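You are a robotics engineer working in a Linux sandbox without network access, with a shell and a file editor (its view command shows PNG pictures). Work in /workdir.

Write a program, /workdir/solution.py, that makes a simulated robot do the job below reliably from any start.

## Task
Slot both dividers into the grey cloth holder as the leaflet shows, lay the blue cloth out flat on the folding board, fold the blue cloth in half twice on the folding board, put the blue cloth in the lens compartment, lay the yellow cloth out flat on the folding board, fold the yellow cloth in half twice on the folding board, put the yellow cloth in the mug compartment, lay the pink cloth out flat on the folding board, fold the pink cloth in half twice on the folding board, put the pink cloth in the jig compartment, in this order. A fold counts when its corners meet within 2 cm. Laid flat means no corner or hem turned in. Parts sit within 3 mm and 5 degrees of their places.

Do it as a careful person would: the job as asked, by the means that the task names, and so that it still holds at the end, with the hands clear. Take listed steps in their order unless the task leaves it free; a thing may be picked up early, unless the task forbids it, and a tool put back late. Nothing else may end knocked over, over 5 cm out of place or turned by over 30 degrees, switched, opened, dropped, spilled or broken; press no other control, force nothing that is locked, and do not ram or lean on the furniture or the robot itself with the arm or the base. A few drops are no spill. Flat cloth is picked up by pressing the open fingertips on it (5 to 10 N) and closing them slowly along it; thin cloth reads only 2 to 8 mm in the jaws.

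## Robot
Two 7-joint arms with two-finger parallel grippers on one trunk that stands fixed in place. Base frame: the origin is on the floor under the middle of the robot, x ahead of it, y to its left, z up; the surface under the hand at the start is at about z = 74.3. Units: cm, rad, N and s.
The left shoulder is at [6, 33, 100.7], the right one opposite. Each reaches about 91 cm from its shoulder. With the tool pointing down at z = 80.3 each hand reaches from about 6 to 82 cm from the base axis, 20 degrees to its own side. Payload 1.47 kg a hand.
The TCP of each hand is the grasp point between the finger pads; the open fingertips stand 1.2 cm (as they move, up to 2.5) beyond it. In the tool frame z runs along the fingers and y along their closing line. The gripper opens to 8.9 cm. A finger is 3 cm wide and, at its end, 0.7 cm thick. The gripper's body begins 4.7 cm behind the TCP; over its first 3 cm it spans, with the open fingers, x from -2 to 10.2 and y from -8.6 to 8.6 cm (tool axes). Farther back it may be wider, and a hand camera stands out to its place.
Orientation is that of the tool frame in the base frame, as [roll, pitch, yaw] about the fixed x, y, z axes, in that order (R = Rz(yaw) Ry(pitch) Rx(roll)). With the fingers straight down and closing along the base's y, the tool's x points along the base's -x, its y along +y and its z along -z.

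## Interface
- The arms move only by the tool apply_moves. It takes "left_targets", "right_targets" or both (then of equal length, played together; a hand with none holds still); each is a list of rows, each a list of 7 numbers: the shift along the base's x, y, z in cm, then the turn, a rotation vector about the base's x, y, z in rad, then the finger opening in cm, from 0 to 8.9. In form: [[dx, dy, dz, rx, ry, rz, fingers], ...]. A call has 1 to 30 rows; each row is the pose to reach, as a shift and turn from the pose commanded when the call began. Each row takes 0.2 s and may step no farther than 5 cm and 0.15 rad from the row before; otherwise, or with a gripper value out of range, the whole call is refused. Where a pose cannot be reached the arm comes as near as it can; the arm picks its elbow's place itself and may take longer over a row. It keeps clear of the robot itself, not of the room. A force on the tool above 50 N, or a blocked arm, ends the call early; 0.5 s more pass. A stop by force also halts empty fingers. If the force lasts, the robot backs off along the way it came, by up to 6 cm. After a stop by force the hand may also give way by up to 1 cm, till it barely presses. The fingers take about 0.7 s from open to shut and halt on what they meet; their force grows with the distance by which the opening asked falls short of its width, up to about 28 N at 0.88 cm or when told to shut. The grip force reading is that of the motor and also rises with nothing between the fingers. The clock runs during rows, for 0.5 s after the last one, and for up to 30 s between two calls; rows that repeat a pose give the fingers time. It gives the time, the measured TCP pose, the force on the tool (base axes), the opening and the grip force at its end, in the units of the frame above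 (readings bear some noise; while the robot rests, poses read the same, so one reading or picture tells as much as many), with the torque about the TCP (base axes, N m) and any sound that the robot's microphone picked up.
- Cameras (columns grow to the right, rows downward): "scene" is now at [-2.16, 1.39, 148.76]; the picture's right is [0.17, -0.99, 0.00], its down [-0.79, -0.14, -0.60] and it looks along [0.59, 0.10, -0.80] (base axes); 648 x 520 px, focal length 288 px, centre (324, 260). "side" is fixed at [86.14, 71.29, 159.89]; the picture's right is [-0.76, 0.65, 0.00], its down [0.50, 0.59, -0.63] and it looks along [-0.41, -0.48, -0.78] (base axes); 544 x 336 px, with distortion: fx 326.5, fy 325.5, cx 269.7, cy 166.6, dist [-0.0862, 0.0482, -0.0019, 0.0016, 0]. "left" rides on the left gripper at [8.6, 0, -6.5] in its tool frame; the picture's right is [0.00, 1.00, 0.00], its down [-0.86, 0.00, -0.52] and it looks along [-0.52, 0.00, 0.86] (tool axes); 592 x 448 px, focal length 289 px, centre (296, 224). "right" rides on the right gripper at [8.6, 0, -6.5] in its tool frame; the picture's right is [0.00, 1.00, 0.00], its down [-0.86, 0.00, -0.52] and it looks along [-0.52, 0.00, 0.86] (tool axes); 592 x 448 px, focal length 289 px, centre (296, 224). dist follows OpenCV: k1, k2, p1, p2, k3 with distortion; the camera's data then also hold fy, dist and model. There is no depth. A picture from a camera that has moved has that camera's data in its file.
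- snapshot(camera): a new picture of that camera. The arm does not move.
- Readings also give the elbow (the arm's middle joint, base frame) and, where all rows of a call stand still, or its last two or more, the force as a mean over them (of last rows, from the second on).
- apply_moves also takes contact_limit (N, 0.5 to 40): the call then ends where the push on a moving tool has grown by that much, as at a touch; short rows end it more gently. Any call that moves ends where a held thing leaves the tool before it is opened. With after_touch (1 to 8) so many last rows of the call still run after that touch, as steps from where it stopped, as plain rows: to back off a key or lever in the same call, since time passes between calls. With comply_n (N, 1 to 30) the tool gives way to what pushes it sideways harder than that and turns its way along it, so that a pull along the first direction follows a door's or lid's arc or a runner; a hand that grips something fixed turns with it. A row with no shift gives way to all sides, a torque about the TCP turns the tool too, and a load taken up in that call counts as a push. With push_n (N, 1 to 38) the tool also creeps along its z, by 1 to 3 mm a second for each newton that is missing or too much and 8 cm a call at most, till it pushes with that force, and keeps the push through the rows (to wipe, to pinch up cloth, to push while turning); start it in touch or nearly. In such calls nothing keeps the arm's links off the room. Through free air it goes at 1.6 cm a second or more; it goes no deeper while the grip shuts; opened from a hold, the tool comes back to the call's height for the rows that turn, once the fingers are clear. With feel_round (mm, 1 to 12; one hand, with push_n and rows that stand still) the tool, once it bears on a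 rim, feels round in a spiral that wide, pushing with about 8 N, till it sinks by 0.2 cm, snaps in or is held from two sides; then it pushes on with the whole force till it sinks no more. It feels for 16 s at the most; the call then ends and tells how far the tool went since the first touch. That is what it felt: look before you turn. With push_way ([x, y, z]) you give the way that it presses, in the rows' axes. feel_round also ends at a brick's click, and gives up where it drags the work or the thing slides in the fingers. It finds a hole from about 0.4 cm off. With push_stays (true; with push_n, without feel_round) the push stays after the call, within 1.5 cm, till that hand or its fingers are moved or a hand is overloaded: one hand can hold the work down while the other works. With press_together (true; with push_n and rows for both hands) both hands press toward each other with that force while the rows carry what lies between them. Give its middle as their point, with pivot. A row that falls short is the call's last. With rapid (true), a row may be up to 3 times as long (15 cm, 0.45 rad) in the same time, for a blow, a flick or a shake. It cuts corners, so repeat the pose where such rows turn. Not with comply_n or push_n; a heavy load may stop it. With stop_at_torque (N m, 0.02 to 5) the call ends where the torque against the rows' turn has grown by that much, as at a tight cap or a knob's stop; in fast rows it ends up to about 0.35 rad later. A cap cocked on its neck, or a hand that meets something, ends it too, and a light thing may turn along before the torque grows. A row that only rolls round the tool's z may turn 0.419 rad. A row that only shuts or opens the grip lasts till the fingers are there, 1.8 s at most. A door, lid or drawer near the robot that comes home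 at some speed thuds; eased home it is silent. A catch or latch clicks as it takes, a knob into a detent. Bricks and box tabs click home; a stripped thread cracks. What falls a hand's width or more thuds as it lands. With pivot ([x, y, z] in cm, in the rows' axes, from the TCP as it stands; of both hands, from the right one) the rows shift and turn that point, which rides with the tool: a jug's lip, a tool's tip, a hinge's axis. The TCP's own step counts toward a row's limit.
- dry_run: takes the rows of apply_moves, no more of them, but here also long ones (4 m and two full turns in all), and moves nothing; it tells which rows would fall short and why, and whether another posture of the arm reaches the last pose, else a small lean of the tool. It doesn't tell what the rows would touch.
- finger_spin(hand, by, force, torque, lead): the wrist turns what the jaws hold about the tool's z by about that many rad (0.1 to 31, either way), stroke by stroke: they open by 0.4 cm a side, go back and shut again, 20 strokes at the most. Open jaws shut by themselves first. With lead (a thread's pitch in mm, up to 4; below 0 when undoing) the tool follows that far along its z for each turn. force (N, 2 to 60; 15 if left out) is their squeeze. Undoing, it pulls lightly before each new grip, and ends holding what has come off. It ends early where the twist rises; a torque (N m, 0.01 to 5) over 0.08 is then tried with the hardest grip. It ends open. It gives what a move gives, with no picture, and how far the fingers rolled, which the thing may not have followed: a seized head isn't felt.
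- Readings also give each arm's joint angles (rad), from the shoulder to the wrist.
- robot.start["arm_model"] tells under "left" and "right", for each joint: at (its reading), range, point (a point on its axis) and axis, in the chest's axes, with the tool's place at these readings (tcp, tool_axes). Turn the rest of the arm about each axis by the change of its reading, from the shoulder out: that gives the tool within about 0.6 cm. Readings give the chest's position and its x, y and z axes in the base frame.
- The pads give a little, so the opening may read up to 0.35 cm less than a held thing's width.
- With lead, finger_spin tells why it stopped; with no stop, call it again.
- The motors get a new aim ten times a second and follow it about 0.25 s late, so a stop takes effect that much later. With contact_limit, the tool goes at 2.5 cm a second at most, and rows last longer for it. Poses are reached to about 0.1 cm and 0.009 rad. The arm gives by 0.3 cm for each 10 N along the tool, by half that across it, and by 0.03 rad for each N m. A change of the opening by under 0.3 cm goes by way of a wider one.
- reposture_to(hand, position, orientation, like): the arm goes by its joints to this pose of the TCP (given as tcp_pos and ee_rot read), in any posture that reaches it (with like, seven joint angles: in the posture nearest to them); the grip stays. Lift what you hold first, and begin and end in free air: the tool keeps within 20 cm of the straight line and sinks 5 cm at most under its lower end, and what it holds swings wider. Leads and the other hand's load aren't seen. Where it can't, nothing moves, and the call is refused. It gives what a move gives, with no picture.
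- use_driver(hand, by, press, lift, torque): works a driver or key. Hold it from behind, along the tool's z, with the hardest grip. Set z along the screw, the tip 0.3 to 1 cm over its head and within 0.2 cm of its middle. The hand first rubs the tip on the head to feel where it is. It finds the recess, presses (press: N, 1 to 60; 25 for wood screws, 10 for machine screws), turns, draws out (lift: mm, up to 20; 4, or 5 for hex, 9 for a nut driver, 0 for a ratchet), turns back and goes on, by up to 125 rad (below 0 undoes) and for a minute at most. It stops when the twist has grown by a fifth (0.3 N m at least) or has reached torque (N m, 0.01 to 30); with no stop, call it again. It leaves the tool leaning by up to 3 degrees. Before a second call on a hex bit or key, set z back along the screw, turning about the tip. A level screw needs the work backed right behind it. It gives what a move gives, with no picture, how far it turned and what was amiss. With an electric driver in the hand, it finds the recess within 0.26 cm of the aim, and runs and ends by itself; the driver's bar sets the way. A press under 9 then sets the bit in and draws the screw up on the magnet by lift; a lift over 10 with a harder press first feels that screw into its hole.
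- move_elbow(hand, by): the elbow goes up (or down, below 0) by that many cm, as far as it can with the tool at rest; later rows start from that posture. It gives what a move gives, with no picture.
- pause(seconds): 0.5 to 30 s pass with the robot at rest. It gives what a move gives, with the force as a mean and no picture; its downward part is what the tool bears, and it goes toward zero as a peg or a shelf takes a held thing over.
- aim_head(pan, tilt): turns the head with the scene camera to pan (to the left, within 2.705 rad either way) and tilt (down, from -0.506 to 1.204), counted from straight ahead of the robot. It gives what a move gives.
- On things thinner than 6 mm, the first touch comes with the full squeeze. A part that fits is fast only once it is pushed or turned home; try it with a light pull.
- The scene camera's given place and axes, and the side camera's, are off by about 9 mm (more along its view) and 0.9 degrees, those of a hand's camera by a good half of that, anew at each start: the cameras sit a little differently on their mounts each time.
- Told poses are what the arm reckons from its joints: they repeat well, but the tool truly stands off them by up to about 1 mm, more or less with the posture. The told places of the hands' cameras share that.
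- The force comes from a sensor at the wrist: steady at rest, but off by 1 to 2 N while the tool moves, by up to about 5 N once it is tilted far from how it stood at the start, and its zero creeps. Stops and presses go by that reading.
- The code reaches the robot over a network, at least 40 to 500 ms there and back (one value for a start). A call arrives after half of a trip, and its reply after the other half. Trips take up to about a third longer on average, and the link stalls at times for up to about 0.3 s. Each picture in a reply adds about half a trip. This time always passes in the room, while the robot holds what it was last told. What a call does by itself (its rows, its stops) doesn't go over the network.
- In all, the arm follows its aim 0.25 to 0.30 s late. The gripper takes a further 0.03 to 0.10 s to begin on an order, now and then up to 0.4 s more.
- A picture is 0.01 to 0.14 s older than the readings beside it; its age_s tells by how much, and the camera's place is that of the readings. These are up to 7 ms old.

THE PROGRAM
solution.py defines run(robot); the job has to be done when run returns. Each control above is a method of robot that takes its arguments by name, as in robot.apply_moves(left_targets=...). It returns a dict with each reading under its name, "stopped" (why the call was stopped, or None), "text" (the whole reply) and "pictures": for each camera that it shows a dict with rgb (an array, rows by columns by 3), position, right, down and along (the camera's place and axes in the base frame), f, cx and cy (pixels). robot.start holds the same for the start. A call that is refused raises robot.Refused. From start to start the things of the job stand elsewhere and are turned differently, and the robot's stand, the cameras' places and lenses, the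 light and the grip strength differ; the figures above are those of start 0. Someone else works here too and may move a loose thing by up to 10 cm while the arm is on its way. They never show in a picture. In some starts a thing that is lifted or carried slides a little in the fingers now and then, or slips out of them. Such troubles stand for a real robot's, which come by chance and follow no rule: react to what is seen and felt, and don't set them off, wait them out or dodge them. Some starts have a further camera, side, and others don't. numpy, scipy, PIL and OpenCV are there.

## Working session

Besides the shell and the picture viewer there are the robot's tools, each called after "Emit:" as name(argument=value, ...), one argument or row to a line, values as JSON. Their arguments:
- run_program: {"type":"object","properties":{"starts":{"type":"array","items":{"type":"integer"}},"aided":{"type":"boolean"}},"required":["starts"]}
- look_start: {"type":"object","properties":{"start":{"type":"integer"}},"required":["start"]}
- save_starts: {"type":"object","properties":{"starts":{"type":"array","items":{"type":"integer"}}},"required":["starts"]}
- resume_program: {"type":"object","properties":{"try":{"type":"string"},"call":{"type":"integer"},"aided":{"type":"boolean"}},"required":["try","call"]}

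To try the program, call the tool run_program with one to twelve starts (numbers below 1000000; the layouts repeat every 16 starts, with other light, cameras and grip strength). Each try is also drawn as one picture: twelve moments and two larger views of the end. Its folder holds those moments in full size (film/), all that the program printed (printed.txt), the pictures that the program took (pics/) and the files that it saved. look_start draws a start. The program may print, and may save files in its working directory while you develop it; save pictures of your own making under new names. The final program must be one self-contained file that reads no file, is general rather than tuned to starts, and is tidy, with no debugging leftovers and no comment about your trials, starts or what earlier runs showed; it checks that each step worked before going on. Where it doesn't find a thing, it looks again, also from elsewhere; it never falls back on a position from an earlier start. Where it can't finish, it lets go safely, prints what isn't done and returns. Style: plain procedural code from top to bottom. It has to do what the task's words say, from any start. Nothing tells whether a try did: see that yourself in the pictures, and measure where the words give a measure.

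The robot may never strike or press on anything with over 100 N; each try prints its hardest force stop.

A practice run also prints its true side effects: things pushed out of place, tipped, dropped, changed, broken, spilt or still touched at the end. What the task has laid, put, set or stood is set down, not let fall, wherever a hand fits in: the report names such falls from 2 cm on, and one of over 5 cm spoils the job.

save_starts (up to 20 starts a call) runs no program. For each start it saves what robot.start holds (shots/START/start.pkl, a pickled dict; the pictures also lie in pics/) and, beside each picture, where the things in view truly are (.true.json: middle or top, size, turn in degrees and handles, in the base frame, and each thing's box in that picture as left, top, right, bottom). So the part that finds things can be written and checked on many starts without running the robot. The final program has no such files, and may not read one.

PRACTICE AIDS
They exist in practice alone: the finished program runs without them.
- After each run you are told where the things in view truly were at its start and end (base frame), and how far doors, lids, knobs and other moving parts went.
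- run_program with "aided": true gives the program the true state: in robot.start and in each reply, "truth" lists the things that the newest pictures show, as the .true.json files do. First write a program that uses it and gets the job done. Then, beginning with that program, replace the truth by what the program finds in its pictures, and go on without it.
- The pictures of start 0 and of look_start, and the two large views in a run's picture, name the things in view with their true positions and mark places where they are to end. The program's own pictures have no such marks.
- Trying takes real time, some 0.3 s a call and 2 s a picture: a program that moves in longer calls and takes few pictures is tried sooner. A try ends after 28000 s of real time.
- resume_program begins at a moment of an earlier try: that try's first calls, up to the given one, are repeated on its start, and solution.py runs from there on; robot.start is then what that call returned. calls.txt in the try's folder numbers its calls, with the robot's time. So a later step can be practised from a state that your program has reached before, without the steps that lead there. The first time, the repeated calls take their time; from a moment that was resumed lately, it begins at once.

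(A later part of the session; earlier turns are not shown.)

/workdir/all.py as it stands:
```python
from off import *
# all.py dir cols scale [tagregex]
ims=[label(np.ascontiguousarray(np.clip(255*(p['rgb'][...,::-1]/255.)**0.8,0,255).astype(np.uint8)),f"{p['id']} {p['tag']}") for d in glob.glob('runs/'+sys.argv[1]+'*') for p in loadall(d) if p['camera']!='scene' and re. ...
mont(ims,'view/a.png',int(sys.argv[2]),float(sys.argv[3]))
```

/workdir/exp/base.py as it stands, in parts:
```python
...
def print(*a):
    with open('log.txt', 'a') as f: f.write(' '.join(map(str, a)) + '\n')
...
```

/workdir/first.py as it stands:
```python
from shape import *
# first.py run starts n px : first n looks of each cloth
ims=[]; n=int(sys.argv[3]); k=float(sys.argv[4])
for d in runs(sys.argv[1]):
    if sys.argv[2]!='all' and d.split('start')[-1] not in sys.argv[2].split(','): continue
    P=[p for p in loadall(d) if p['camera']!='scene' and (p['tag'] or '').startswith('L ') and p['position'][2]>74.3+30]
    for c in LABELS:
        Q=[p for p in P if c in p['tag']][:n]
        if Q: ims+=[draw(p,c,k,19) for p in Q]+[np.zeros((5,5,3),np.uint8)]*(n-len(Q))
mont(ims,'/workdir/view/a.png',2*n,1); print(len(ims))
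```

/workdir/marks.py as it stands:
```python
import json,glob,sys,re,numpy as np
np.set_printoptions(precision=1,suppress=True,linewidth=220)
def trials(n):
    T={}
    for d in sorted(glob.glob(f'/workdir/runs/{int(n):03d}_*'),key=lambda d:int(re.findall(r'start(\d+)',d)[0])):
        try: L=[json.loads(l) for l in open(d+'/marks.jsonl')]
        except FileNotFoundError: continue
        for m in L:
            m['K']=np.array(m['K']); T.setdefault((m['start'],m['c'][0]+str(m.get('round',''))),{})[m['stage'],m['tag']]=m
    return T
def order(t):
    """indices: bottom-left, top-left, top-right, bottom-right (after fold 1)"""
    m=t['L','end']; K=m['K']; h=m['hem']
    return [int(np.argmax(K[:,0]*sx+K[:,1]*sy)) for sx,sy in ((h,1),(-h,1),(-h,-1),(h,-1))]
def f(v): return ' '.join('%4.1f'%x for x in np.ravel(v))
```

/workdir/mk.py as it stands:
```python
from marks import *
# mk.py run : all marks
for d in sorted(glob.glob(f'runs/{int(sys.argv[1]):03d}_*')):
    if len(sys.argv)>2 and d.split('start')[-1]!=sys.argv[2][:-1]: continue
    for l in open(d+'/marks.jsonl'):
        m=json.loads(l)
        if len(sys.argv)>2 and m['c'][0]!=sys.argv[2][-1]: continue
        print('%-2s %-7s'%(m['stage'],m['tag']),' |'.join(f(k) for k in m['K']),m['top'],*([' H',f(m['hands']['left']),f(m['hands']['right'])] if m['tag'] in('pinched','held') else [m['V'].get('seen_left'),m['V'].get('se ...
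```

View /workdir/view/a.png

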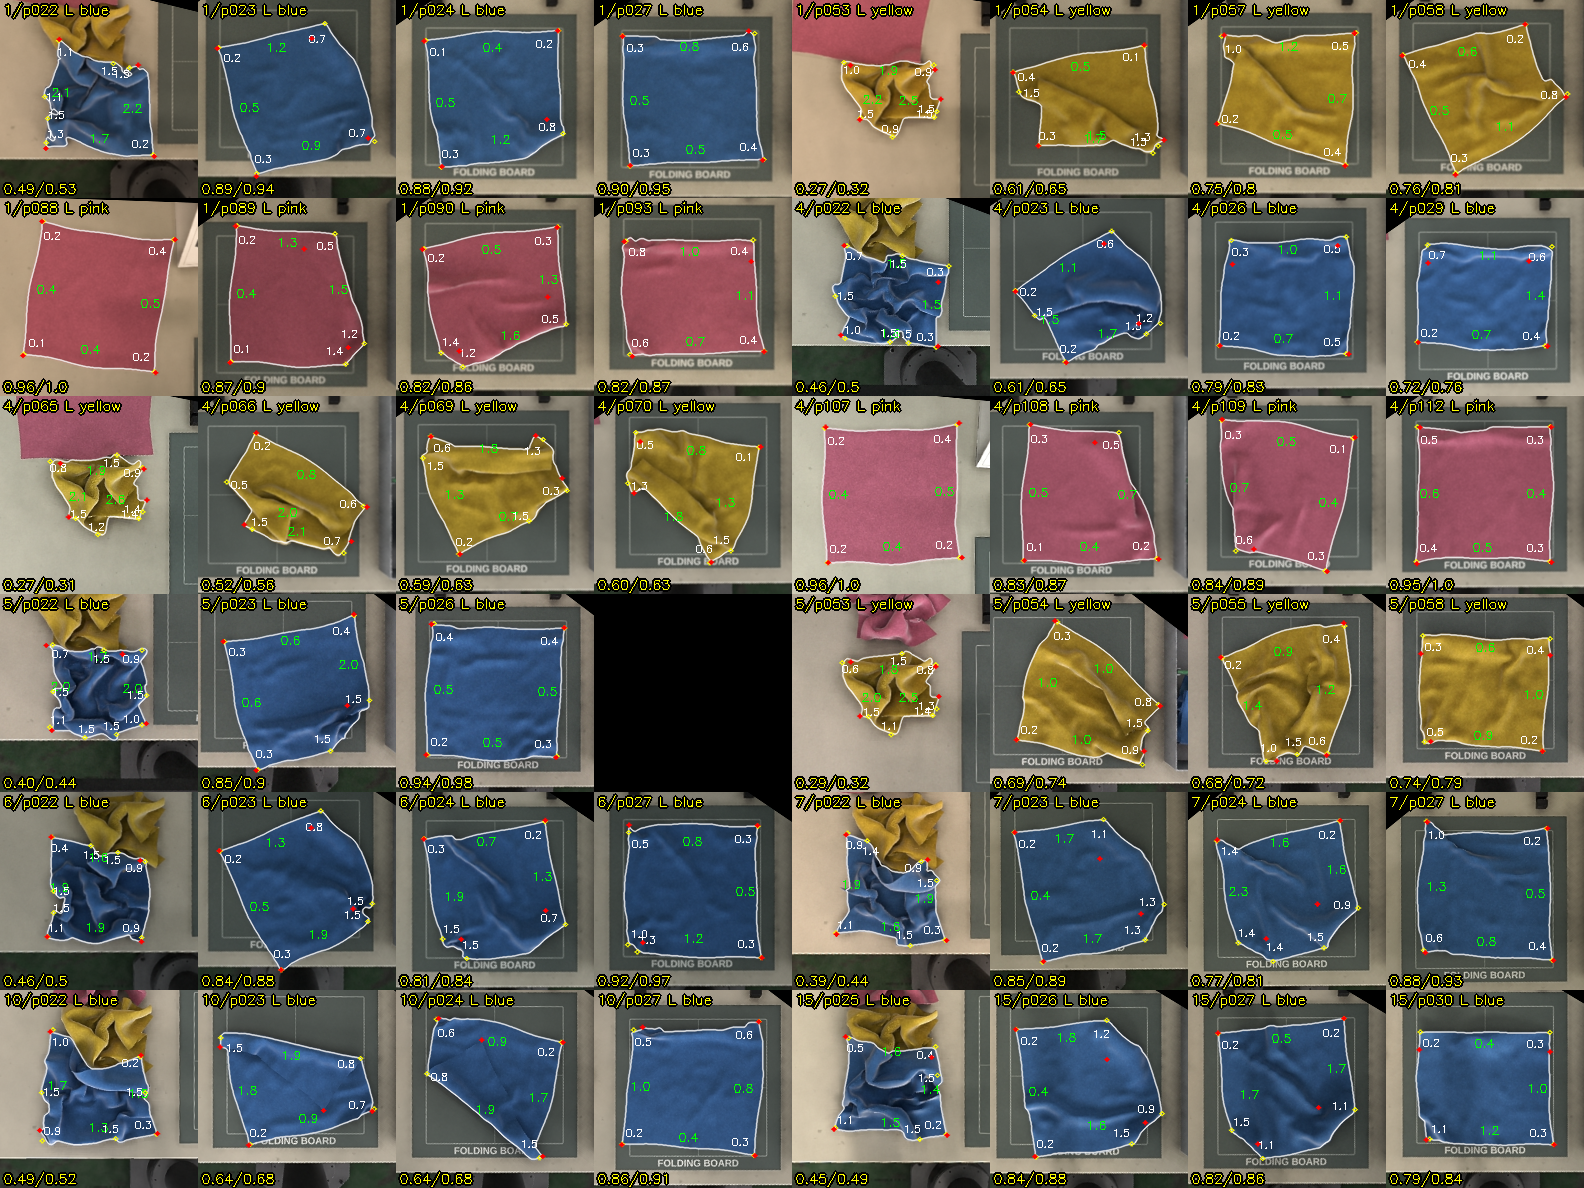

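```bash
cd /workdir; for s in 1b 1y 5b 14b 4p 14y; do echo $s; python3 mk.py 36 $s | grep -v "^L  [fstph]" ; done
```

```text
1b
L  end     -11.8 -14.0  0.1 |13.1 -11.3  0.1 |12.1 13.0  0.1 |-12.8 11.5  0.1 2.0
F1 shoved  -20.4 -15.9 -0.8 | 4.5 -14.4  1.2 | 3.8 11.1  0.1 |-20.2  9.5 -1.6 1.2
F1 pinched -19.4 -15.6  2.2 | 4.5 -14.4  1.2 | 3.9 11.1  0.1 |-20.1  9.0  1.2 2.2  H -18.5  5.5  0.6  0.2 -18.1 -12.0  0.7  0.2
F1 held     3.1 -14.5  3.1 | 4.1 -14.5  1.4 | 4.0 11.1  0.1 | 1.5 10.3  2.9 3.1  H  1.7  6.7  1.4  0.2  2.1 -10.9  1.4  0.2
F1 end      4.8 -14.6  1.4 | 4.2 -14.6  1.1 | 4.1 11.1  0.1 | 3.4 10.4  1.2 1.6
F2 shoved  -20.5  1.8  0.6 |-20.5  2.3  0.4 | 5.2  1.8  0.1 | 4.6  2.5  1.2 1.6
F2 pinched -20.5  2.2  2.1 |-20.2  2.7  1.3 | 5.2  1.8  0.1 | 4.6  2.5  1.2 2.1  H -18.0  7.4  0.6  0.3 -3.0 -36.0 30.0  8.8
F2 held     4.9  1.7  3.6 | 4.3  2.5  3.1 | 5.3  1.8  0.1 | 4.8  2.5  1.2 3.6  H  3.1  7.2  1.7  0.3 -3.0 -36.0 30.0  8.8
F2 end      6.0  1.6  1.4 | 5.0  1.8  1.2 | 5.3  1.7  0.1 | 5.1  2.2  0.9 2.3
S  shoved  -21.5 14.0  0.3 |-20.3 13.9  0.3 |-20.5 13.7 -0.8 |-20.6 13.3  0.1 1.5
S  pinched -20.4 13.9  3.2 |-19.8 13.9  2.8 |-19.7 13.6  1.8 |-19.9 13.5  2.2 3.2  H -2.9 36.0 30.0  8.9 -18.6 11.1  0.7  0.5
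S  held    -10.4 13.9 20.8 |-10.1 13.9 20.0 |-10.6 13.6 19.2 |-10.5 13.4 19.7 20.8  H -2.9 36.0 30.0  8.9 -10.2 11.0 17.8  0.4
S  held    -7.9 -21.8 11.1 |-7.9 -21.8 10.2 |-8.6 -22.1  9.5 |-8.3 -22.2 10.0 11.1  H -2.9 36.0 30.0  8.9 -8.7 -24.6  8.1  0.4
S  held    -2.3 -21.8  4.6 |-2.4 -21.8  3.7 |-3.1 -22.1  3.2 |-2.8 -22.2  3.7 4.6  H -2.9 36.0 30.0  8.9 -3.5 -24.7  1.8  0.4
S  end      0.6 -20.2  0.6 | 0.5 -21.4  0.8 |-2.3 -21.8  2.0 |-1.3 -22.1  1.1 3.5
1y
L  end     11.8 12.5  0.1 |-13.2 12.3  0.1 |-12.9 -13.8  0.1 |12.2 -12.6  0.1 1.0
F1 shoved   3.8 10.1  0.1 |-20.5  9.8 -1.9 |-20.3 -16.1 -2.2 | 3.8 -15.6  0.1 0.8
F1 pinched  3.8  9.4  0.1 |-20.1  9.4  2.7 |-18.2 -15.2  1.1 | 2.8 -16.3  0.1 2.9  H -18.4  5.6  0.6  0.2 -18.4 -11.9  0.6  0.8
F1 held     3.7  9.4  0.1 | 2.4  9.5  3.9 | 0.7 -14.7  3.5 | 2.8 -16.3  0.1 3.9  H  1.6  5.7  1.4  0.2  1.5 -11.7  1.4  0.8
F1 end      3.8  9.4  0.1 | 3.9 10.0  0.5 | 5.0 -15.2  1.5 | 2.8 -16.4  0.1 1.5
F2 shoved   5.1  2.2  0.1 | 5.6  2.1  0.4 |-19.8  1.4  1.0 |-20.9  3.7 -0.4 1.5
F2 shoved   4.8  2.2  0.1 | 5.4  2.0  0.4 |-20.1  1.2  0.9 |-21.1  3.5 -0.5 1.5
F2 pinched  4.8  2.2  0.1 | 5.4  2.0  0.4 |-19.8  1.2  1.9 |-19.9  4.0  2.0 2.3  H -18.0  7.1  0.7  0.3 -3.1 -35.9 30.0  8.9
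F2 held     5.0  2.1  0.1 | 5.7  2.0  0.5 | 5.0  2.5  1.5 | 3.3  4.4  4.0 4.0  H  2.7  7.8  1.7  0.3 -3.1 -35.9 30.0  8.9
F2 end      5.0  2.1  0.1 | 5.7  2.1  0.3 | 5.1  2.1  0.5 | 4.9  4.2  2.0 2.2
S  shoved  -20.2 15.1 -0.2 |-20.9 15.1  0.0 |-20.3 15.2  0.1 |-20.5 13.0  1.1 1.8
S  pinched -20.1 15.0  0.3 |-21.0 14.6  0.6 |-20.4 14.8  0.5 |-19.0 12.9  2.8 2.8  H -3.0 36.0 30.0  8.9 -18.4  8.7  0.7  0.4
S  held    -12.2 14.5 18.8 |-10.0 15.0 19.8 |-9.9 14.9 19.6 |-8.4 12.5 19.7 19.9  H -3.0 36.0 30.0  8.9 -9.9  8.7 17.8  0.4
S  held    -10.0 -39.0  9.7 |-6.9 -38.9  9.6 |-6.5 -39.1  9.8 |-6.2 -41.3  9.4 10.0  H -3.0 36.0 30.0  8.9 -8.4 -45.0  8.2  0.4
S  held    -3.9 -38.9  3.8 |-1.3 -39.0  3.0 |-1.0 -38.8  3.0 |-1.1 -41.0  3.0 4.3  H -3.0 36.0 30.0  8.9 -3.1 -45.0  1.9  0.4
S  end     -2.2 -38.4  1.9 |-0.8 -38.7  0.4 |-0.4 -38.7  0.2 |-0.1 -41.1  0.2 3.7
5b
L  end     11.9 -12.8  0.1 |12.6 12.8  0.1 |-12.6 13.8  0.1 |-13.1 -11.2  0.1 1.0
F1 shoved   4.7 -11.8  0.1 | 4.5 13.8  0.2 |-20.9 13.9 -1.2 |-19.5 -11.1 -1.6 0.7
F1 pinched  4.7 -11.8  0.1 | 4.5 13.8  0.2 |-19.6 13.6  2.2 |-18.4 -10.0  0.1 2.2  H -18.2  9.9  0.7  0.2 -18.0 -7.1  0.7  0.2
F1 held     5.7 -11.3  0.6 | 4.4 13.9  0.3 | 3.1 13.1  3.2 | 1.6 -10.6  1.4 3.2  H  2.1  9.4  1.4  0.2  2.2 -7.6  1.4  0.2
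F1 end      5.6 -11.5  0.3 | 4.4 13.9  0.3 | 4.9 13.2  0.2 | 1.9 -10.5  2.5 2.5
F2 shoved  -20.7 -2.0  0.0 | 5.1 -1.1  0.3 | 4.4 -1.6  0.2 |-19.8  0.5  2.0 2.0
F2 pinched -20.2 -1.9  1.6 | 5.1 -1.1  0.3 | 4.4 -1.6  0.2 |-19.4  1.6  2.6 2.6  H -18.1  3.7  0.7  0.3 -3.0 -36.0 29.9  8.8
F2 held     2.3 -1.4  4.3 | 5.1 -1.1  0.3 | 4.5 -1.6  0.2 | 3.2  2.0  3.8 4.3  H  2.3  4.1  1.7  0.3 -3.0 -36.0 29.9  8.8
F2 end      5.0 -1.4  0.3 | 5.1 -1.1  0.3 | 4.5 -1.6  0.2 | 5.6  1.6  0.6 2.2
S  shoved  -20.5 11.2 -0.3 |-20.6 11.0 -0.4 |-20.0 11.5 -0.2 |-21.3  8.3 -0.4 1.9
S  shoved  -20.4 11.0 -0.2 |-20.6 10.8 -0.4 |-20.0 11.3 -0.2 |-21.1  8.1 -0.3 1.9
S  pinched -18.6 10.3  4.7 |-20.7 10.3  1.3 |-20.4 10.8  1.2 |-20.1  7.6  2.8 4.7  H -3.0 36.0 30.0  8.9 -18.2  5.3  0.6  0.5
S  held    -7.4 10.4 21.0 |-13.6  7.8 19.2 |-11.2 10.8 19.6 |-10.1  7.4 20.7 21.0  H -3.0 36.0 30.0  8.9 -9.8  5.3 17.8  0.5
S  held    -3.7 -24.5  9.2 |-11.0 -24.4 10.8 |-7.6 -22.0  9.8 |-7.3 -25.5 10.9 10.9  H -3.0 36.0 30.0  8.9 -8.4 -27.6  8.1  0.5
S  held     1.4 -23.8  2.7 |-3.8 -23.6  5.7 |-2.2 -22.1  4.3 |-1.5 -25.6  5.1 5.7  H -3.0 36.0 30.0  8.9 -3.1 -27.7  2.4  0.5
S  end      2.3 -23.6  0.2 |-0.7 -22.3  3.2 |-0.7 -22.0  2.9 | 1.4 -25.9  2.0 4.9
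14b
L  end     -11.9 -15.1  0.1 |13.6 -12.9  0.1 |12.0 12.3  0.1 |-12.7 10.3  0.1 1.6
F1 shoved  -20.6 -16.5 -1.2 | 4.5 -15.9  0.1 | 4.6  9.5  0.1 |-20.0  8.9 -0.9 0.9
F1 pinched -19.8 -16.2  2.0 | 4.5 -15.9  0.1 | 4.6  9.5  0.1 |-20.1  8.8  1.2 2.1  H -18.3  5.1  0.7  0.2 -18.4 -12.3  0.7  0.2
F1 held     2.7 -15.9  3.2 | 4.6 -15.9  0.5 | 4.8  9.5  0.1 | 0.9  8.4  3.7 3.7  H  2.1  5.5  1.4  0.2  2.0 -11.8  1.4  0.2
F1 end      4.7 -16.1  0.6 | 4.5 -16.0  0.3 | 5.0  9.5  0.1 | 3.5  8.7  2.7 2.7
F2 shoved  -20.6 -7.1  0.0 |-20.4 -7.0 -0.3 | 5.2 -6.3  0.1 | 4.3 -5.0  2.5 2.5
F2 pinched -19.1 -7.2  2.5 |-20.3 -6.6  1.1 | 5.2 -6.3  0.1 | 4.3 -5.0  2.5 2.5  H -18.1 -1.3  0.6  0.3 -3.0 -36.0 30.0  8.9
F2 held     4.5 -6.4  3.0 | 1.5 -5.9  4.4 | 5.2 -6.3  0.1 | 4.7 -5.2  1.9 4.4  H  2.2 -0.8  1.8  0.3 -3.0 -36.0 30.0  8.9
F2 end      5.6 -6.3  0.6 | 5.0 -6.2  0.9 | 5.1 -6.5  0.1 | 5.2 -5.4  0.5 2.3
S  shoved  -20.3 -7.0  0.0 |-20.2 -6.5  0.2 |-20.4 -6.5 -0.5 |-19.4 -6.6  0.0 2.4
S  pinched -20.3 -6.8  1.4 |-19.9 -6.3  2.0 |-20.4 -6.2  0.9 |-19.5 -6.4  0.8 2.8  H -3.1 36.0 30.0  8.9 -18.3 -1.0  0.7  0.4
S  held    -9.2 -7.0 19.9 |-8.7 -6.4 19.9 |-10.9 -6.4 19.4 |-9.3 -6.5 18.3 20.1  H -3.1 36.0 30.0  8.9 -9.8 -1.0 17.8  0.4
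S  held    -5.7 -34.7  9.3 |-5.2 -33.8  8.9 |-8.0 -34.6  9.7 |-6.8 -34.0  8.1 11.2  H -3.0 36.0 30.0  8.9 -8.3 -29.0  8.2  0.4
S  held    -0.2 -34.7  3.3 |-0.0 -34.0  2.9 |-2.1 -34.6  4.0 |-1.4 -34.1  2.3 4.7  H -3.0 36.0 30.0  8.9 -2.9 -29.1  2.5  0.4
S  end      0.6 -35.0  0.6 | 0.7 -34.3  0.4 |-0.7 -34.8  0.8 |-1.0 -34.7  0.5 3.3
4p
L  end     -13.9 12.8  1.2 |-13.9 -12.8  0.2 |12.1 -12.8  0.1 |12.0 12.5  0.2 1.6
F1 shoved  -20.7 13.8  0.6 |-20.7 -11.7 -0.7 | 5.1 -11.9  0.1 | 5.0 13.9  0.3 0.9
F1 pinched -19.0 14.1  1.8 |-19.8 -11.4  2.4 | 5.0 -12.1  0.1 | 5.1 13.8  0.3 2.4  H -18.4 10.2  0.6  0.2 -18.5 -7.5  0.7  0.2
F1 held     4.1 13.4  2.6 | 3.6 -11.6  3.4 | 5.1 -12.1  0.1 | 5.3 13.7  0.5 3.4  H  2.7 10.0  1.6  0.2  2.6 -7.6  1.4  0.2
F1 end      5.7 13.3  0.1 | 5.4 -11.9  0.2 | 5.2 -12.0  0.1 | 5.2 13.8  0.2 1.3
F2 shoved   5.0  1.6  0.1 |-20.2  1.3 -0.2 |-20.3  1.4 -0.5 | 5.4  2.2  0.2 1.3
F2 pinched  5.0  1.6  0.1 |-20.2  1.6  1.4 |-20.3  1.6  1.0 | 5.4  2.2  0.2 2.4  H -18.3  7.3  0.6  0.3 -3.0 -36.0 29.9  8.8
F2 held     5.1  1.6  0.1 | 4.4  2.2  2.6 | 3.1  2.1  3.4 | 5.4  2.2  0.2 3.7  H  2.4  7.8  1.7  0.3 -3.0 -36.0 29.9  8.8
F2 end      5.3  1.5  0.1 | 5.2  2.1  0.7 | 4.7  2.1  0.9 | 5.4  2.1  0.1 2.3
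S  shoved  -20.4 15.4 -0.9 |-20.6 14.7 -0.1 |-20.2 14.8  0.2 |-20.6 14.9 -1.0 1.8
S  pinched -19.7 15.1  2.8 |-19.6 14.5  2.9 |-19.3 14.6  2.7 |-19.5 14.6  2.4 2.9  H -3.1 36.0 30.0  8.9 -18.1 12.4  0.7  0.4
S  held    -9.8 15.0 20.5 |-9.6 14.4 20.5 |-9.6 14.6 20.1 |-9.9 14.6 20.1 20.5  H -3.1 36.0 30.0  8.9 -9.7 12.4 17.9  0.4
S  held    12.9 -21.9 10.6 |13.1 -22.5 10.6 |13.2 -22.3 10.3 |13.0 -22.3 10.2 10.6  H -3.1 36.0 30.0  8.9 13.8 -24.6  8.1  0.4
S  held     7.3 -21.9  4.3 | 7.4 -22.5  4.3 | 7.6 -22.4  4.0 | 7.3 -22.3  3.9 4.3  H -3.1 36.0 30.0  8.9  8.4 -24.6  1.9  0.4
S  end      5.0 -21.4  0.3 | 5.3 -22.1  0.8 | 6.1 -21.9  0.9 | 5.1 -21.7  0.2 2.6
14y
L  end     -11.2 -13.6  1.2 |12.7 -12.4  0.4 |12.5 12.2  0.2 |-12.4 11.9  0.2 1.7
F1 shoved  -19.8 -16.3  0.8 | 4.5 -15.4  0.4 | 3.6  9.9  0.2 |-21.0  9.0 -0.9 1.1
F1 pinched -17.9 -16.6  1.4 | 4.5 -15.4  0.4 | 3.6  9.9  0.2 |-20.0  8.6  2.3 2.3  H -18.6  5.1  0.7  0.2 -17.9 -12.5  0.6  0.2
F1 held     2.7 -15.4  1.3 | 4.7 -15.3  0.4 | 3.9  9.8  0.2 | 2.4  9.2  3.4 3.4  H  1.2  5.7  1.4  0.2  1.9 -11.7  1.5  0.2
F1 end      3.4 -15.4  0.3 | 4.7 -15.3  0.4 | 3.9  9.8  0.2 | 3.7  9.8  1.2 1.6
F2 shoved  -20.5 -5.2 -0.9 |-20.2 -6.9 -0.4 | 5.0 -6.3  0.2 | 4.9 -6.0  1.1 1.4
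F2 pinched -20.6 -5.2  2.0 |-20.1 -6.8  1.5 | 4.9 -6.3  0.2 | 4.8 -6.0  1.2 2.6  H -18.2 -1.3  0.7  0.3 -3.0 -35.9 29.9  8.9
F2 held     3.8 -5.1  4.4 | 3.4 -6.4  3.3 | 4.9 -6.4  0.3 | 4.8 -6.0  1.1 4.4  H  2.7 -0.7  1.8  0.3 -3.0 -35.9 29.9  8.9
F2 end      6.1 -5.0  2.7 | 5.2 -6.3  1.6 | 4.9 -6.4  0.1 | 4.8 -6.1  1.2 2.9
S  shoved  -21.0  4.5  1.6 |-19.8  5.8  0.6 |-19.4  6.1 -0.2 |-19.5  5.5  0.5 2.4
S  pinched -20.0  5.3  2.5 |-19.1  6.0  1.9 |-19.1  6.3 -0.2 |-18.9  5.3  1.0 2.5  H -3.0 35.9 30.0  8.8 -18.7  3.0  0.6  0.3
S  held    -10.2  5.2 20.2 |-9.9  5.8 19.2 |-17.3  7.9  0.2 |-10.2  5.3 18.4 20.2  H -3.0 36.0 30.0  8.8 -10.2  2.9 17.8  0.3
S  held    -8.0 -39.7 10.5 |-8.1 -39.1  9.3 |-7.7 -39.4  6.7 |-8.6 -39.7  8.8 10.5  H -3.0 35.9 30.0  8.8 -8.6 -42.1  8.1  0.3
S  held    -2.5 -39.7  4.2 |-2.6 -39.0  3.0 |-5.3 -39.5  1.6 |-3.2 -39.7  2.6 5.5  H -3.0 36.0 30.0  8.8 -3.4 -42.0  1.9  0.3
S  end     -0.6 -39.7  0.2 |-0.9 -39.2  0.6 |-5.6 -39.6  1.9 |-2.3 -40.2  1.8 5.3
```

```bash
cd /workdir; nproc
grep -h "!!" runs/036_*/log.txt | sed 's/.*\[\(.*\)\] t=.*!! \(.\{60\}\).*/\1 \2/' | sed 's/[0-9.]\+/N/g' | sort | uniq -c | sort -rn | head -20; echo; grep -n "scoop\|@edge" runs/036_start13/log.txt | head -12 | cut -c1-420;  grep -n "scoop\|@edge" runs/036_start7/log.txt | tail -7 | cut -c1-420
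```

```text
2
     23 clear_cloth>rise stopped in row N (right hand): the held thing left the tool;
     19 clear_cloth>rise stopped in row N (left hand): the held thing left the tool; 
     10 take_edge>pinch right hand out of reach, approached as far as the arm can: r
      9 take_edge>pinch left hand out of reach, approached as far as the arm can: ro
      5 scoop>take right hand out of reach, approached as far as the arm can: r
      1 spread>draw_out stopped in row N (right hand): the held thing left the tool;
      1 spread>draw_out left hand out of reach, approached as far as the arm can: ro
      1 sits_in_slots>pressed_home right hand out of reach, approached as far as the arm can: r
      1 pinch>work_fingers left hand out of reach, approached as far as the arm can: ro
      1 pinch>touch_down left hand out of reach, approached as far as the arm can: ro
      1 open_on_cloth>touch_down left hand out of reach, approached as far as the arm can: ro
      1 fold_by_lifting>draw_out left hand out of reach, approached as far as the arm can: ro
      1 divider_view>look_at right hand out of reach, approached as far as the arm can: r

245:@edge 1.6 [3.53, 7.0] [[-5.8, 13.1], [-18.2, 12.9], [-18.7, -11.5], [-6.5, -13.5]]
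254:@edge 0.02 [-0.11, -0.05] [[-20.9, 14.5], [-20.4, 2.1], [4.1, 1.6], [5.7, 14.0]]
255:  #250 [scoop>take] t=614.7 | l [22.33, -24.41, 78.68, -1.77, 0.54, -0.64] F=[-0.1, -0.8, 0.9] o=7.59 g=0.2 T=[0.15, 0.07, 0.06] j=[1.48, 0.44, -0.15, 2.1, -2.04, 0.34, 1.55]
256:  #251 [scoop>take] t=617.7 | l [23.96, -24.35, 74.72, -1.77, 0.54, -0.64] F=[-0.2, -0.5, 1.2] o=7.59 g=0.1 T=[0.14, 0.08, 0.05] j=[1.41, 0.55, -0.1, 2.05, -2.2, 0.37, 1.7]
257:  #252 [scoop>take] t=620.0 | l [24.0, -24.37, 76.22, -1.77, 0.53, -0.64] F=[-2.3, -0.3, 1.1] o=7.64 g=1.5 T=[0.15, 0.18, 0.04] j=[1.4, 0.51, -0.1, 2.06, -2.17, 0.34, 1.65] TOUCH
259:  #254 [scoop>take] t=623.8 | l [22.44, -24.37, 78.79, -1.77, 0.55, -0.65] F=[-0.3, -0.5, 0.5] o=7.59 g=0.1 T=[0.07, 0.0, 0.06] j=[1.44, 0.44, -0.1, 2.11, -2.06, 0.37, 1.55]
260:  #255 [scoop>take] t=625.1 | l [29.64, -24.41, 81.74, -1.77, 0.54, -0.64] F=[-0.1, -1.0, 1.2] o=7.59 g=0.1 T=[0.18, 0.09, 0.05] j=[1.35, 0.43, -0.19, 2.02, -2.12, 0.2, 1.49]
263:@edge 0.02 [-0.12, 0.01] [[-20.9, 14.4], [-20.4, 2.0], [4.1, 1.6], [5.7, 13.9]]
264:  #258 [scoop>take] t=631.2 | l [22.5, -24.41, 78.73, -1.77, 0.54, -0.64] F=[-0.1, -0.4, 1.1] o=7.64 g=0.2 T=[0.13, 0.09, 0.03] j=[1.46, 0.44, -0.13, 2.1, -2.05, 0.35, 1.55]
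265:  #259 [scoop>take] t=634.2 | l [23.98, -24.53, 74.68, -1.77, 0.54, -0.64] F=[-0.4, -0.4, 1.6] o=7.64 g=0.1 T=[0.16, 0.11, 0.03] j=[1.43, 0.56, -0.12, 2.04, -2.21, 0.36, 1.7]
266:  #260 [scoop>take] t=636.5 | l [24.0, -24.43, 76.24, -1.77, 0.54, -0.64] F=[-2.2, 0.3, 0.9] o=7.67 g=1.4 T=[0.19, 0.15, 0.04] j=[1.42, 0.51, -0.12, 2.06, -2.17, 0.35, 1.66] TOUCH
268:  #262 [scoop>take] t=640.4 | l [22.49, -24.49, 78.76, -1.77, 0.55, -0.64] F=[-0.2, -0.7, 0.7] o=7.64 g=0.1 T=[0.12, 0.04, 0.06] j=[1.45, 0.44, -0.12, 2.1, -2.04, 0.35, 1.54]
235:  #224 [scoop>take] t=489.1 | r [34.55, 7.28, 81.54, 1.58, 0.62, -0.0] F=[0.0, 0.0, -0.3] o=7.6 g=0.1 T=[-0.01, -0.03, -0.01] j=[3.0, -1.27, -1.52, 2.3, -1.83, 1.75, 0.56]
238:@edge -0.02 [0.2, -0.27] [[-20.7, 15.2], [-21.2, 0.8], [-8.6, 1.6], [-8.8, 13.8]]
239:  #227 [scoop>take] t=494.5 | r [30.86, 7.18, 79.9, 1.57, 0.62, 0.0] F=[-0.3, 0.6, 0.0] o=7.6 g=0.1 T=[-0.08, -0.04, -0.04] j=[3.06, -1.23, -1.56, 2.35, -1.8, 1.74, 0.68] !! right hand out of reach, approached as far as the arm can: row 9 (row 9: joint 1 at its end (1 is at the shoulder); short by 3.9 cm and 0.0 rad)
240:  #228 [scoop>take] t=495.4 | r [34.55, 7.38, 81.56, 1.57, 0.62, 0.0] F=[-0.9, 0.5, -0.2] o=7.6 g=0.1 T=[-0.07, -0.14, -0.03] j=[3.0, -1.21, -1.54, 2.3, -1.8, 1.7, 0.58]
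243:@edge -0.02 [0.2, -0.27] [[-20.7, 15.2], [-21.2, 0.8], [-8.6, 1.6], [-8.8, 13.8]]
244:  #231 [scoop>take] t=500.9 | r [30.92, 7.13, 79.97, 1.57, 0.62, -0.0] F=[-0.2, 0.4, 0.4] o=7.55 g=0.0 T=[-0.05, 0.0, -0.02] j=[3.06, -1.16, -1.58, 2.34, -1.76, 1.68, 0.69] !! right hand out of reach, approached as far as the arm can: row 9 (row 9: joint 1 at its end (1 is at the shoulder); short by 4.0 cm and 0.0 rad)
245:  #232 [scoop>take] t=501.8 | r [34.49, 7.31, 81.49, 1.57, 0.61, 0.0] F=[-0.2, 0.3, 0.2] o=7.55 g=0.1 T=[-0.04, -0.02, -0.02] j=[2.99, -1.15, -1.56, 2.3, -1.76, 1.64, 0.59]
```

```bash
cd /workdir; grep -n "" runs/036_start0/log.txt | sed -n '/@blue/,$p' | sed -n 15,34p | cut -c1-330
```

```text
102:  #100 [clear_cloth>rise] t=208.5 | l [41.11, 0.63, 85.37, -0.79, -0.0, -0.0] F=[0.2, -0.3, 0.4] o=4.48 g=0.0 T=[0.06, 0.03, 0.0] j=[1.18, 0.15, -0.45, 2.15, 0.09, 0.86, -0.11]
103:  #101 [find_cloth>look_at] t=210.9 | l [45.2, 15.45, 109.3, -0.42, 0.3, -0.14] F=[0.0, -0.4, 0.6] o=8.88 g=0.1 T=[0.07, 0.04, 0.02] j=[1.03, -0.52, -0.47, 2.14, -0.3, 1.15, 0.24]
104:  #102 photo p023 left L blue
105:  #103 [take_edge>hover] t=216.3 | l [50.59, 21.38, 84.49, 2.07, 0.01, -0.04] F=[-0.9, 13.1, 3.4] o=3.96 g=0.2 T=[-1.26, -0.06, 0.06] j=[0.68, 0.1, -0.44, 2.24, 0.11, 0.8, 2.23] | r [55.16, 12.1, 83.98, -1.1, -0.0, 0.02] F=[2.0, -12.7, -2.6] o=4.05 g=0.0 T=[0.97, 0.09, 0.38] j=[-1.77, -1.29, 1.69, 1.13, 1.29, 1.58, 1.36]
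106:  #104 photo p024 left L blue
107:  #105 photo p025 right L blue
108:  #106 [take_edge>pinch] t=217.6 | l [50.58, 21.17, 83.72, 2.07, 0.01, -0.04] F=[-3.3, 13.5, 8.4] o=3.96 g=0.0 T=[-1.52, -0.36, -0.03] j=[0.67, 0.11, -0.44, 2.25, 0.12, 0.77, 2.22] !! left hand out of reach, approached as far as the arm can: row 1 (row 1: the arm would meet the other arm; short by 1.3 cm and 0.017 rad)
109:  #107 [take_edge>rise] t=218.4 | l [50.57, 21.17, 83.72, 2.07, 0.01, -0.04] F=[-3.2, 13.3, 8.1] o=3.96 g=0.1 T=[-1.49, -0.34, -0.03] j=[0.67, 0.11, -0.44, 2.26, 0.12, 0.77, 2.22]
110:  #108 [take_edge>pinch] t=219.3 | l [50.57, 21.17, 83.71, 2.07, 0.01, -0.04] F=[-3.2, 13.6, 8.0] o=3.96 g=0.0 T=[-1.53, -0.35, -0.03] j=[0.67, 0.11, -0.44, 2.26, 0.12, 0.77, 2.22] !! left hand out of reach, approached as far as the arm can: row 1 (row 1: the arm would meet the other arm; short by 3.9 cm and 0.052 rad)
111:  #109 [take_edge>rise] t=220.2 | l [50.57, 21.17, 83.71, 2.07, 0.01, -0.04] F=[-3.2, 13.5, 7.9] o=3.96 g=0.0 T=[-1.52, -0.35, -0.03] j=[0.67, 0.11, -0.44, 2.26, 0.12, 0.77, 2.22]
112:  #110 [take_edge>pinch] t=221.9 | r [55.32, 12.35, 82.84, -1.09, 0.0, 0.03] F=[3.8, -16.0, 6.1] o=4.05 g=0.0 T=[1.56, 0.58, 0.51] j=[-1.99, -0.91, 2.45, 1.2, 0.6, 1.2, 1.55] !! right hand out of reach, approached as far as the arm can: row 1 (row 1: the arm would meet the other arm; short by 2.0 cm and 0.0 rad)
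113:  #111 [take_edge>rise] t=222.7 | r [55.29, 12.37, 82.85, -1.09, -0.0, 0.03] F=[3.5, -16.4, 5.7] o=4.05 g=0.1 T=[1.6, 0.55, 0.51] j=[-1.99, -0.91, 2.45, 1.2, 0.6, 1.21, 1.54]
114:  #112 [take_edge>pinch] t=223.6 | r [55.28, 12.37, 82.85, -1.09, -0.0, 0.03] F=[3.4, -16.0, 5.7] o=4.05 g=0.1 T=[1.54, 0.51, 0.51] j=[-1.99, -0.91, 2.45, 1.2, 0.6, 1.21, 1.54] !! right hand out of reach, approached as far as the arm can: row 1 (row 1: the arm would meet the other arm; short by 3.1 cm and 0.035 rad)
115:  #113 [take_edge>rise] t=224.4 | r [55.28, 12.37, 82.85, -1.09, -0.0, 0.03] F=[3.4, -16.2, 6.0] o=4.05 g=0.1 T=[1.57, 0.53, 0.51] j=[-1.99, -0.91, 2.45, 1.2, 0.6, 1.21, 1.54]
116:  #114 [let_cloth_go>rise] t=225.3 | l [50.31, 21.45, 82.26, 2.07, 0.0, -0.03] F=[-4.0, 14.9, -0.4] o=3.96 g=0.0 T=[-1.22, -0.33, -0.05] j=[0.67, 0.14, -0.43, 2.26, 0.12, 0.74, 2.22] | r [55.22, 12.25, 82.43, -1.09, -0.0, 0.02] F=[4.5, -15.2, 0.7] o=4.05 g=0.0 T=[1.27, 0.41, 0.42] j=[-1.99, -0.92, 2.45, 1.19, 0.6, 1.21, 1.55
117:  #115 [take_edge>let_cloth_go] t=227.2 | l [50.3, 21.43, 82.24, 2.07, 0.0, -0.03] F=[-3.5, 15.9, -0.1] o=4.44 g=0.2 T=[-1.31, -0.27, -0.02] j=[0.67, 0.14, -0.43, 2.26, 0.13, 0.74, 2.22] | r [55.25, 12.21, 82.42, -1.09, -0.0, 0.02] F=[4.2, -15.8, 1.4] o=4.52 g=0.0 T=[1.32, 0.4, 0.47] j=[-1.99, -0.92, 2.45, 1.19, 0.59, 1.21, 
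118:  #116 [clear_cloth>rise] t=228.3 | l [50.29, 21.43, 82.24, 2.07, 0.0, -0.03] F=[-3.6, 15.7, -0.3] o=4.44 g=0.1 T=[-1.27, -0.3, -0.01] j=[0.83, 0.15, -0.59, 2.26, 0.17, 0.75, 2.19] | r [55.24, 12.22, 82.42, -1.09, -0.0, 0.02] F=[3.9, -16.0, 1.0] o=4.52 g=0.1 T=[1.34, 0.36, 0.48] j=[-1.99, -0.92, 2.45, 1.19, 0.59, 1.21, 1.55]
119:  #117 [clear_cloth>rise] t=229.2 | l [50.28, 21.49, 85.14, 2.07, 0.0, -0.03] F=[-4.2, 15.5, -1.1] o=4.44 g=0.1 T=[-1.2, -0.31, -0.07] j=[0.84, 0.09, -0.61, 2.24, 0.1, 0.83, 2.24] | r [55.24, 12.3, 85.32, -1.09, -0.0, 0.02] F=[5.0, -15.3, 1.7] o=4.52 g=0.0 T=[1.31, 0.49, 0.42] j=[-1.99, -0.9, 2.43, 1.15, 0.59, 1.27, 1.56]
120:  #118 [find_cloth>park] t=232.9 | r [46.32, -21.49, 104.34, 0.25, 0.03, -0.0] F=[0.5, 0.2, 0.2] o=8.88 g=0.0 T=[-0.02, 0.07, 0.01] j=[-1.79, 0.4, 2.26, 1.99, -0.32, 1.4, 0.31]
121:  #119 [find_cloth>look_at] t=241.6 | l [45.38, 14.37, 109.54, -0.44, 0.33, -0.16] F=[0.1, -0.1, 0.5] o=8.68 g=0.0 T=[0.05, 0.04, 0.0] j=[1.21, -0.57, -0.57, 2.15, -0.4, 1.14, 0.32]
```

```bash
cd /workdir; cat > t3.py <<'E'
from marks import *
for d in sorted(glob.glob(f'runs/036_*'),key=lambda d:int(re.findall(r'start(\d+)',d)[0])):
    L=[json.loads(l) for l in open(d+'/marks.jsonl')]
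    for c in ('blue','yellow','pink'):
        M=[m for m in L if m['c']==c]
        if not M: continue
        V=M[0]['V']; s=d.split('start')[-1]+c[0]+' in%.1f b%.1f w%d d%.1f p%d '%(V['inset0'],V['bite0'],V['wipe'],V['deep'],V['pinned'])
        s+=' F%.2f'%M[1]['open']
        for i,m in enumerate(M):
            if m['stage']=='L' and m['tag']=='held':
                K=np.array(M[i+1]['K']); K=K[np.argsort(-K[:,0])]
                s+=' | %.2f far %s z %s near %s z %s'%(M[i+1]['open'],f(K[:2,0]),f(K[:2,2]),f(K[2:,0]),f(K[2:,2])); break
        S=[m for m in M if m['stage']=='F1' and m['tag']=='shoved']
        if S: K=np.array(S[-1]['K']); K=K[np.argsort(-K[:,0])]; s+='  SH '+f(K[:,0])+' z'+f(K[2:,2])
        print(s)
E
python3 t3.py
```

```text
0b in3.5 b4.5 w1 d3.5 p0  F0.58  SH -0.8 -5.9 -17.5 -20.5 z-0.2 -3.5
1b in1.5 b4.5 w0 d3.5 p1  F0.94 | 0.95 far 13.1 12.1 z  0.1  0.1 near -11.8 -12.8 z  0.1  0.1  SH  4.5  3.8 -20.2 -20.4 z-1.6 -0.8
1y in1.5 b4.5 w1 d2.0 p0  F0.65 | 0.80 far 12.0 11.6 z  0.1  0.1 near -5.5 -13.6 z  0.2  0.1  SH  3.8  3.8 -20.3 -20.5 z-2.2 -1.9
1p in3.5 b6.0 w1 d2.0 p1  F0.90 | 0.87 far  8.8  5.0 z  0.3  0.1 near -12.4 -13.3 z  0.1  0.1  SH  5.0  3.4 -19.6 -21.2 z-0.2 -1.6
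2b in1.5 b6.0 w1 d3.5 p0  F0.78 | 0.89 far  9.8  9.1 z  0.1  0.1 near -12.1 -13.0 z  0.7  0.1
2y in3.5 b4.5 w1 d3.5 p0  F0.55 | 0.99 far 12.2 11.3 z  0.1  0.1 near -13.0 -13.6 z  0.1  0.2
2p in3.5 b4.5 w1 d3.5 p0  F0.88 | 0.87 far 11.8  6.0 z  0.1  0.1 near -11.9 -12.1 z  0.2  0.5
4b in1.5 b4.5 w1 d3.5 p1  F0.65 | 0.83 far  8.7  5.1 z  0.1  0.1 near -10.6 -12.2 z  0.1  0.1  SH  4.3  3.9 -19.9 -20.4 z-1.0  0.2
4y in1.5 b6.0 w0 d2.0 p1  F0.56 | 0.63 far 11.1 10.9 z  0.1  0.1 near  2.9 -11.7 z  0.1  0.2  SH -5.1 -5.4 -14.8 -16.3 z 0.1  1.7
4p in1.5 b4.5 w0 d3.5 p1  F0.87 | 1.00 far 12.1 12.0 z  0.1  0.2 near -13.9 -13.9 z  0.2  1.2  SH  5.1  5.0 -20.7 -20.7 z-0.7  0.6
5b in1.5 b4.5 w1 d2.0 p1  F0.90 | 0.98 far 12.6 11.9 z  0.1  0.1 near -12.6 -13.1 z  0.1  0.1  SH  4.7  4.5 -19.5 -20.9 z-1.6 -1.2
5y in1.5 b6.0 w0 d3.5 p1  F0.74 | 0.79 far  5.1  4.8 z  0.1  0.2 near -11.8 -13.6 z  0.1  0.3  SH -9.6 -11.5 -14.1 -20.6 z 0.1 -5.5
6b in1.5 b4.5 w0 d2.0 p1  F0.88 | 0.97 far 12.0 11.9 z  0.1  0.7 near -10.6 -13.5 z  0.1  0.2  SH  2.9 -0.3 -18.4 -21.1 z-0.2 -0.7
7b in3.5 b4.5 w1 d3.5 p0  F0.89 | 0.93 far 14.9 13.6 z  0.2  0.5 near -10.3 -11.8 z  0.2  0.2  SH  3.9  3.8 -19.6 -21.1 z-2.4 -0.9
9b in1.5 b6.0 w1 d3.5 p1  F0.78 | 0.85 far  4.7  4.4 z  0.1  0.1 near -13.2 -14.0 z  0.1  0.1  SH -0.5 -1.2 -20.7 -21.2 z-0.5 -0.9
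9y in1.5 b4.5 w0 d3.5 p1  F0.68 | 0.85 far 12.4  8.7 z  0.1  0.1 near -11.5 -12.4 z  0.4  0.4  SH  0.7  0.3 -16.0 -19.2 z 1.9 -2.4
10b in3.5 b6.0 w0 d2.0 p0  F0.68 | 0.91 far 12.6 11.6 z  0.3  0.2 near -11.0 -13.1 z  0.3  0.2  SH -14.0 -17.6 -19.4 -19.9 z-0.2 -4.0
13b in1.5 b6.0 w0 d3.5 p1  F0.69 | 0.79 far  7.5  5.2 z  1.4  0.1 near -9.9 -13.3 z  0.1  0.5
14b in3.5 b4.5 w0 d3.5 p0  F0.82 | 0.95 far 13.4 12.2 z  0.1  0.1 near -10.1 -11.8 z  0.2  0.1  SH  4.6  4.5 -20.0 -20.6 z-0.9 -1.2
14y in3.5 b6.0 w1 d2.0 p1  F0.68 | 0.88 far 12.6 11.2 z  0.4  0.1 near -12.0 -13.5 z  0.2  1.2  SH  4.5  3.6 -19.8 -21.0 z 0.8 -0.9
14p in3.5 b6.0 w0 d2.0 p1  F0.92 | 0.88 far 10.9  4.0 z  0.1  0.1 near -10.1 -12.2 z  0.1  0.1  SH -14.7 -19.0 -19.2 -19.3 z-1.1 -3.7
15b in1.5 b6.0 w0 d3.5 p0  F0.88 | 0.84 far  4.8  4.4 z  0.1  0.1 near -12.3 -13.5 z  1.1  0.1  SH -7.9 -9.3 -18.1 -20.8 z-0.2 -0.5
```

```bash
cd /workdir; for s in 2b 2y 2p; do echo $s; python3 mk.py 36 $s | grep -v "^L  [fstph]" | grep -v "^S" ; done; python3 all.py 036_start2 6 0.44 "F1"
```

```text
2b
L  end     11.7 12.3  0.5 |-11.5  9.0  1.1 |-11.6 -15.3  0.1 |13.1 -12.4  0.1 1.1
F1 pinched  9.7 13.1  0.5 |-10.6  9.7  0.2 |-10.4 -15.0  0.1 |11.7 -12.4  0.1 1.7  H -10.3  9.2  0.3  0.2 -9.2 -13.6  0.2  0.2
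F1 servo   -8.4 14.9  0.1 |-5.4 11.5  4.5 |-4.8 -12.6  3.6 |-10.1 -10.4  0.9 6.0 [-8.23, 14.67] [-10.07, -10.23]
F1 servo   -8.6 15.4  0.1 |-4.0 13.7  2.4 |-5.3 -10.4  1.3 |-9.8 -10.0  0.9 3.6 [-8.33, 15.17] [-9.97, -9.63]
F1 held    -9.5 15.4  0.1 |-5.8 14.1  1.6 |-5.8 -10.2  0.2 |-9.6 -10.1  0.7 2.0  H -4.7 14.2  1.0  0.2 -6.4 -8.6  0.9  0.2
F1 end     -10.8 15.3  0.1 |-9.5 14.3  0.7 |-5.6 -10.1  0.3 |-9.5 -10.5  0.7 1.7
F2 shoved  -20.7  1.6 -0.5 |-19.6  2.8  0.2 | 4.7  5.8  0.3 | 4.9  1.8  0.7 1.7
F2 pinched -20.4  1.9  1.0 |-18.8  3.3  2.5 | 4.6  5.8  0.3 | 4.9  1.9  0.7 2.8  H -18.2  7.2  0.6  0.3 -2.9 -36.0 30.0  8.9
F2 held     2.0  2.6  4.4 | 5.2  4.8  2.0 | 4.7  5.9  0.3 | 4.9  1.9  0.7 4.4  H  3.0  7.6  1.8  0.3 -2.9 -36.0 30.0  8.9
F2 end      5.0  2.2  2.8 | 5.3  4.1  0.1 | 4.7  5.9  0.3 | 4.9  1.9  0.7 4.0
2y
L  end     -13.0 -13.7  0.1 |12.2 -12.8  0.1 |11.3 13.0  0.1 |-13.6 12.0  0.2 1.2
F1 pinched -11.5 -13.7  0.1 |10.9 -12.4  0.1 |10.0 13.6  0.1 |-11.9 12.0  0.1 1.3  H -10.8 10.4  0.2  0.2 -10.4 -12.2  0.2  0.2
F1 servo   -5.1 -13.0  3.8 |-9.4 -12.4  0.1 |-9.4 13.6  0.1 |-5.1 12.9  3.8 6.1 [-9.23, 13.37] [-9.17, -12.43]
F1 servo   -4.4 -12.8  1.4 |-9.3 -12.4  0.1 |-9.4 13.7  0.1 |-4.5 13.6  1.3 3.7 [-9.13, 13.37] [-9.27, -12.33]
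F1 held    -6.0 -12.3 -0.0 |-9.0 -12.3  0.8 |-9.8 13.5  0.7 |-5.0 13.3  0.2 2.2  H -5.5 12.4  1.1  0.2 -5.7 -11.3  0.9  0.2
F1 end     -5.3 -12.6  0.2 |-9.1 -12.0  0.4 |-9.3 13.5  0.3 |-4.6 13.1  0.4 1.5
F2 shoved   5.8  5.3  0.2 | 5.1  1.5  0.3 |-20.3  1.8 -0.1 |-19.7  6.6 -0.0 1.5
F2 pinched  5.8  5.3  0.2 | 5.1  1.5  0.3 |-20.3  2.0  0.8 |-18.7  6.6  1.4 2.5  H -18.1  7.3  0.7  0.3 -2.9 -36.0 30.0  8.9
F2 held     6.0  5.3  0.2 | 5.3  1.5  0.1 | 3.9  1.7  1.3 | 2.9  6.2  2.5 3.9  H  2.6  7.0  1.7  0.3 -2.9 -36.0 30.0  8.9
F2 end      6.0  5.3  0.2 | 5.4  1.5  0.1 | 4.2  1.5  0.3 | 4.4  6.3  0.8 2.2
2p
L  end     11.8 12.5  0.9 |-13.3  9.8  0.1 |-10.5 -15.8  0.1 |13.4 -13.0  0.4 1.6
F1 pinched 10.8 12.4  0.8 |-11.8  9.9  0.1 |-9.2 -15.6  0.1 |12.7 -13.2  0.6 1.8  H -10.5  8.7  0.2  0.2 -8.2 -14.0  0.2  0.2
F1 servo   -10.2 13.0  0.1 |-5.0 12.7  3.8 |-5.1 -12.9  3.8 |-9.4 -12.8  0.1 6.2 [-10.03, 12.57] [-9.37, -12.73]
F1 servo   -10.2 12.9  0.1 |-5.3 12.9  1.4 |-4.8 -13.1  1.5 |-9.4 -12.8  0.1 3.8 [-9.93, 12.67] [-9.37, -12.73]
F1 held    -9.9 12.8  0.1 |-5.8 12.4  0.2 |-6.9 -13.2  0.4 |-9.6 -12.7  0.1 2.3  H -6.3 11.7  0.9  0.2 -5.7 -11.8  0.8  0.2
F1 end     -9.7 12.8  0.1 |-5.3 12.5  0.1 |-9.5 -12.6  0.4 |-10.1 -12.7  0.1 2.3
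F2 shoved  -20.6  1.8 -1.1 |-20.4  6.2 -0.3 | 4.6  2.0  0.4 | 4.6  1.4  0.1 2.3
F2 pinched -21.1  2.2  1.2 |-19.4  6.7  2.3 | 4.6  2.0  0.4 | 4.6  1.4  0.1 2.6  H -18.2  7.4  0.6  0.3 -3.0 -36.0 30.0  8.9
F2 held     3.3  1.2  3.7 | 3.3  6.1  3.8 | 5.0  1.6  0.5 | 4.8  1.4  0.1 4.0  H  2.5  6.8  1.8  0.3 -3.0 -36.0 30.0  8.9
F2 end      4.8  1.0  1.0 | 5.4  6.1  0.7 | 5.0  1.6  0.2 | 4.8  1.4  0.1 3.1
```

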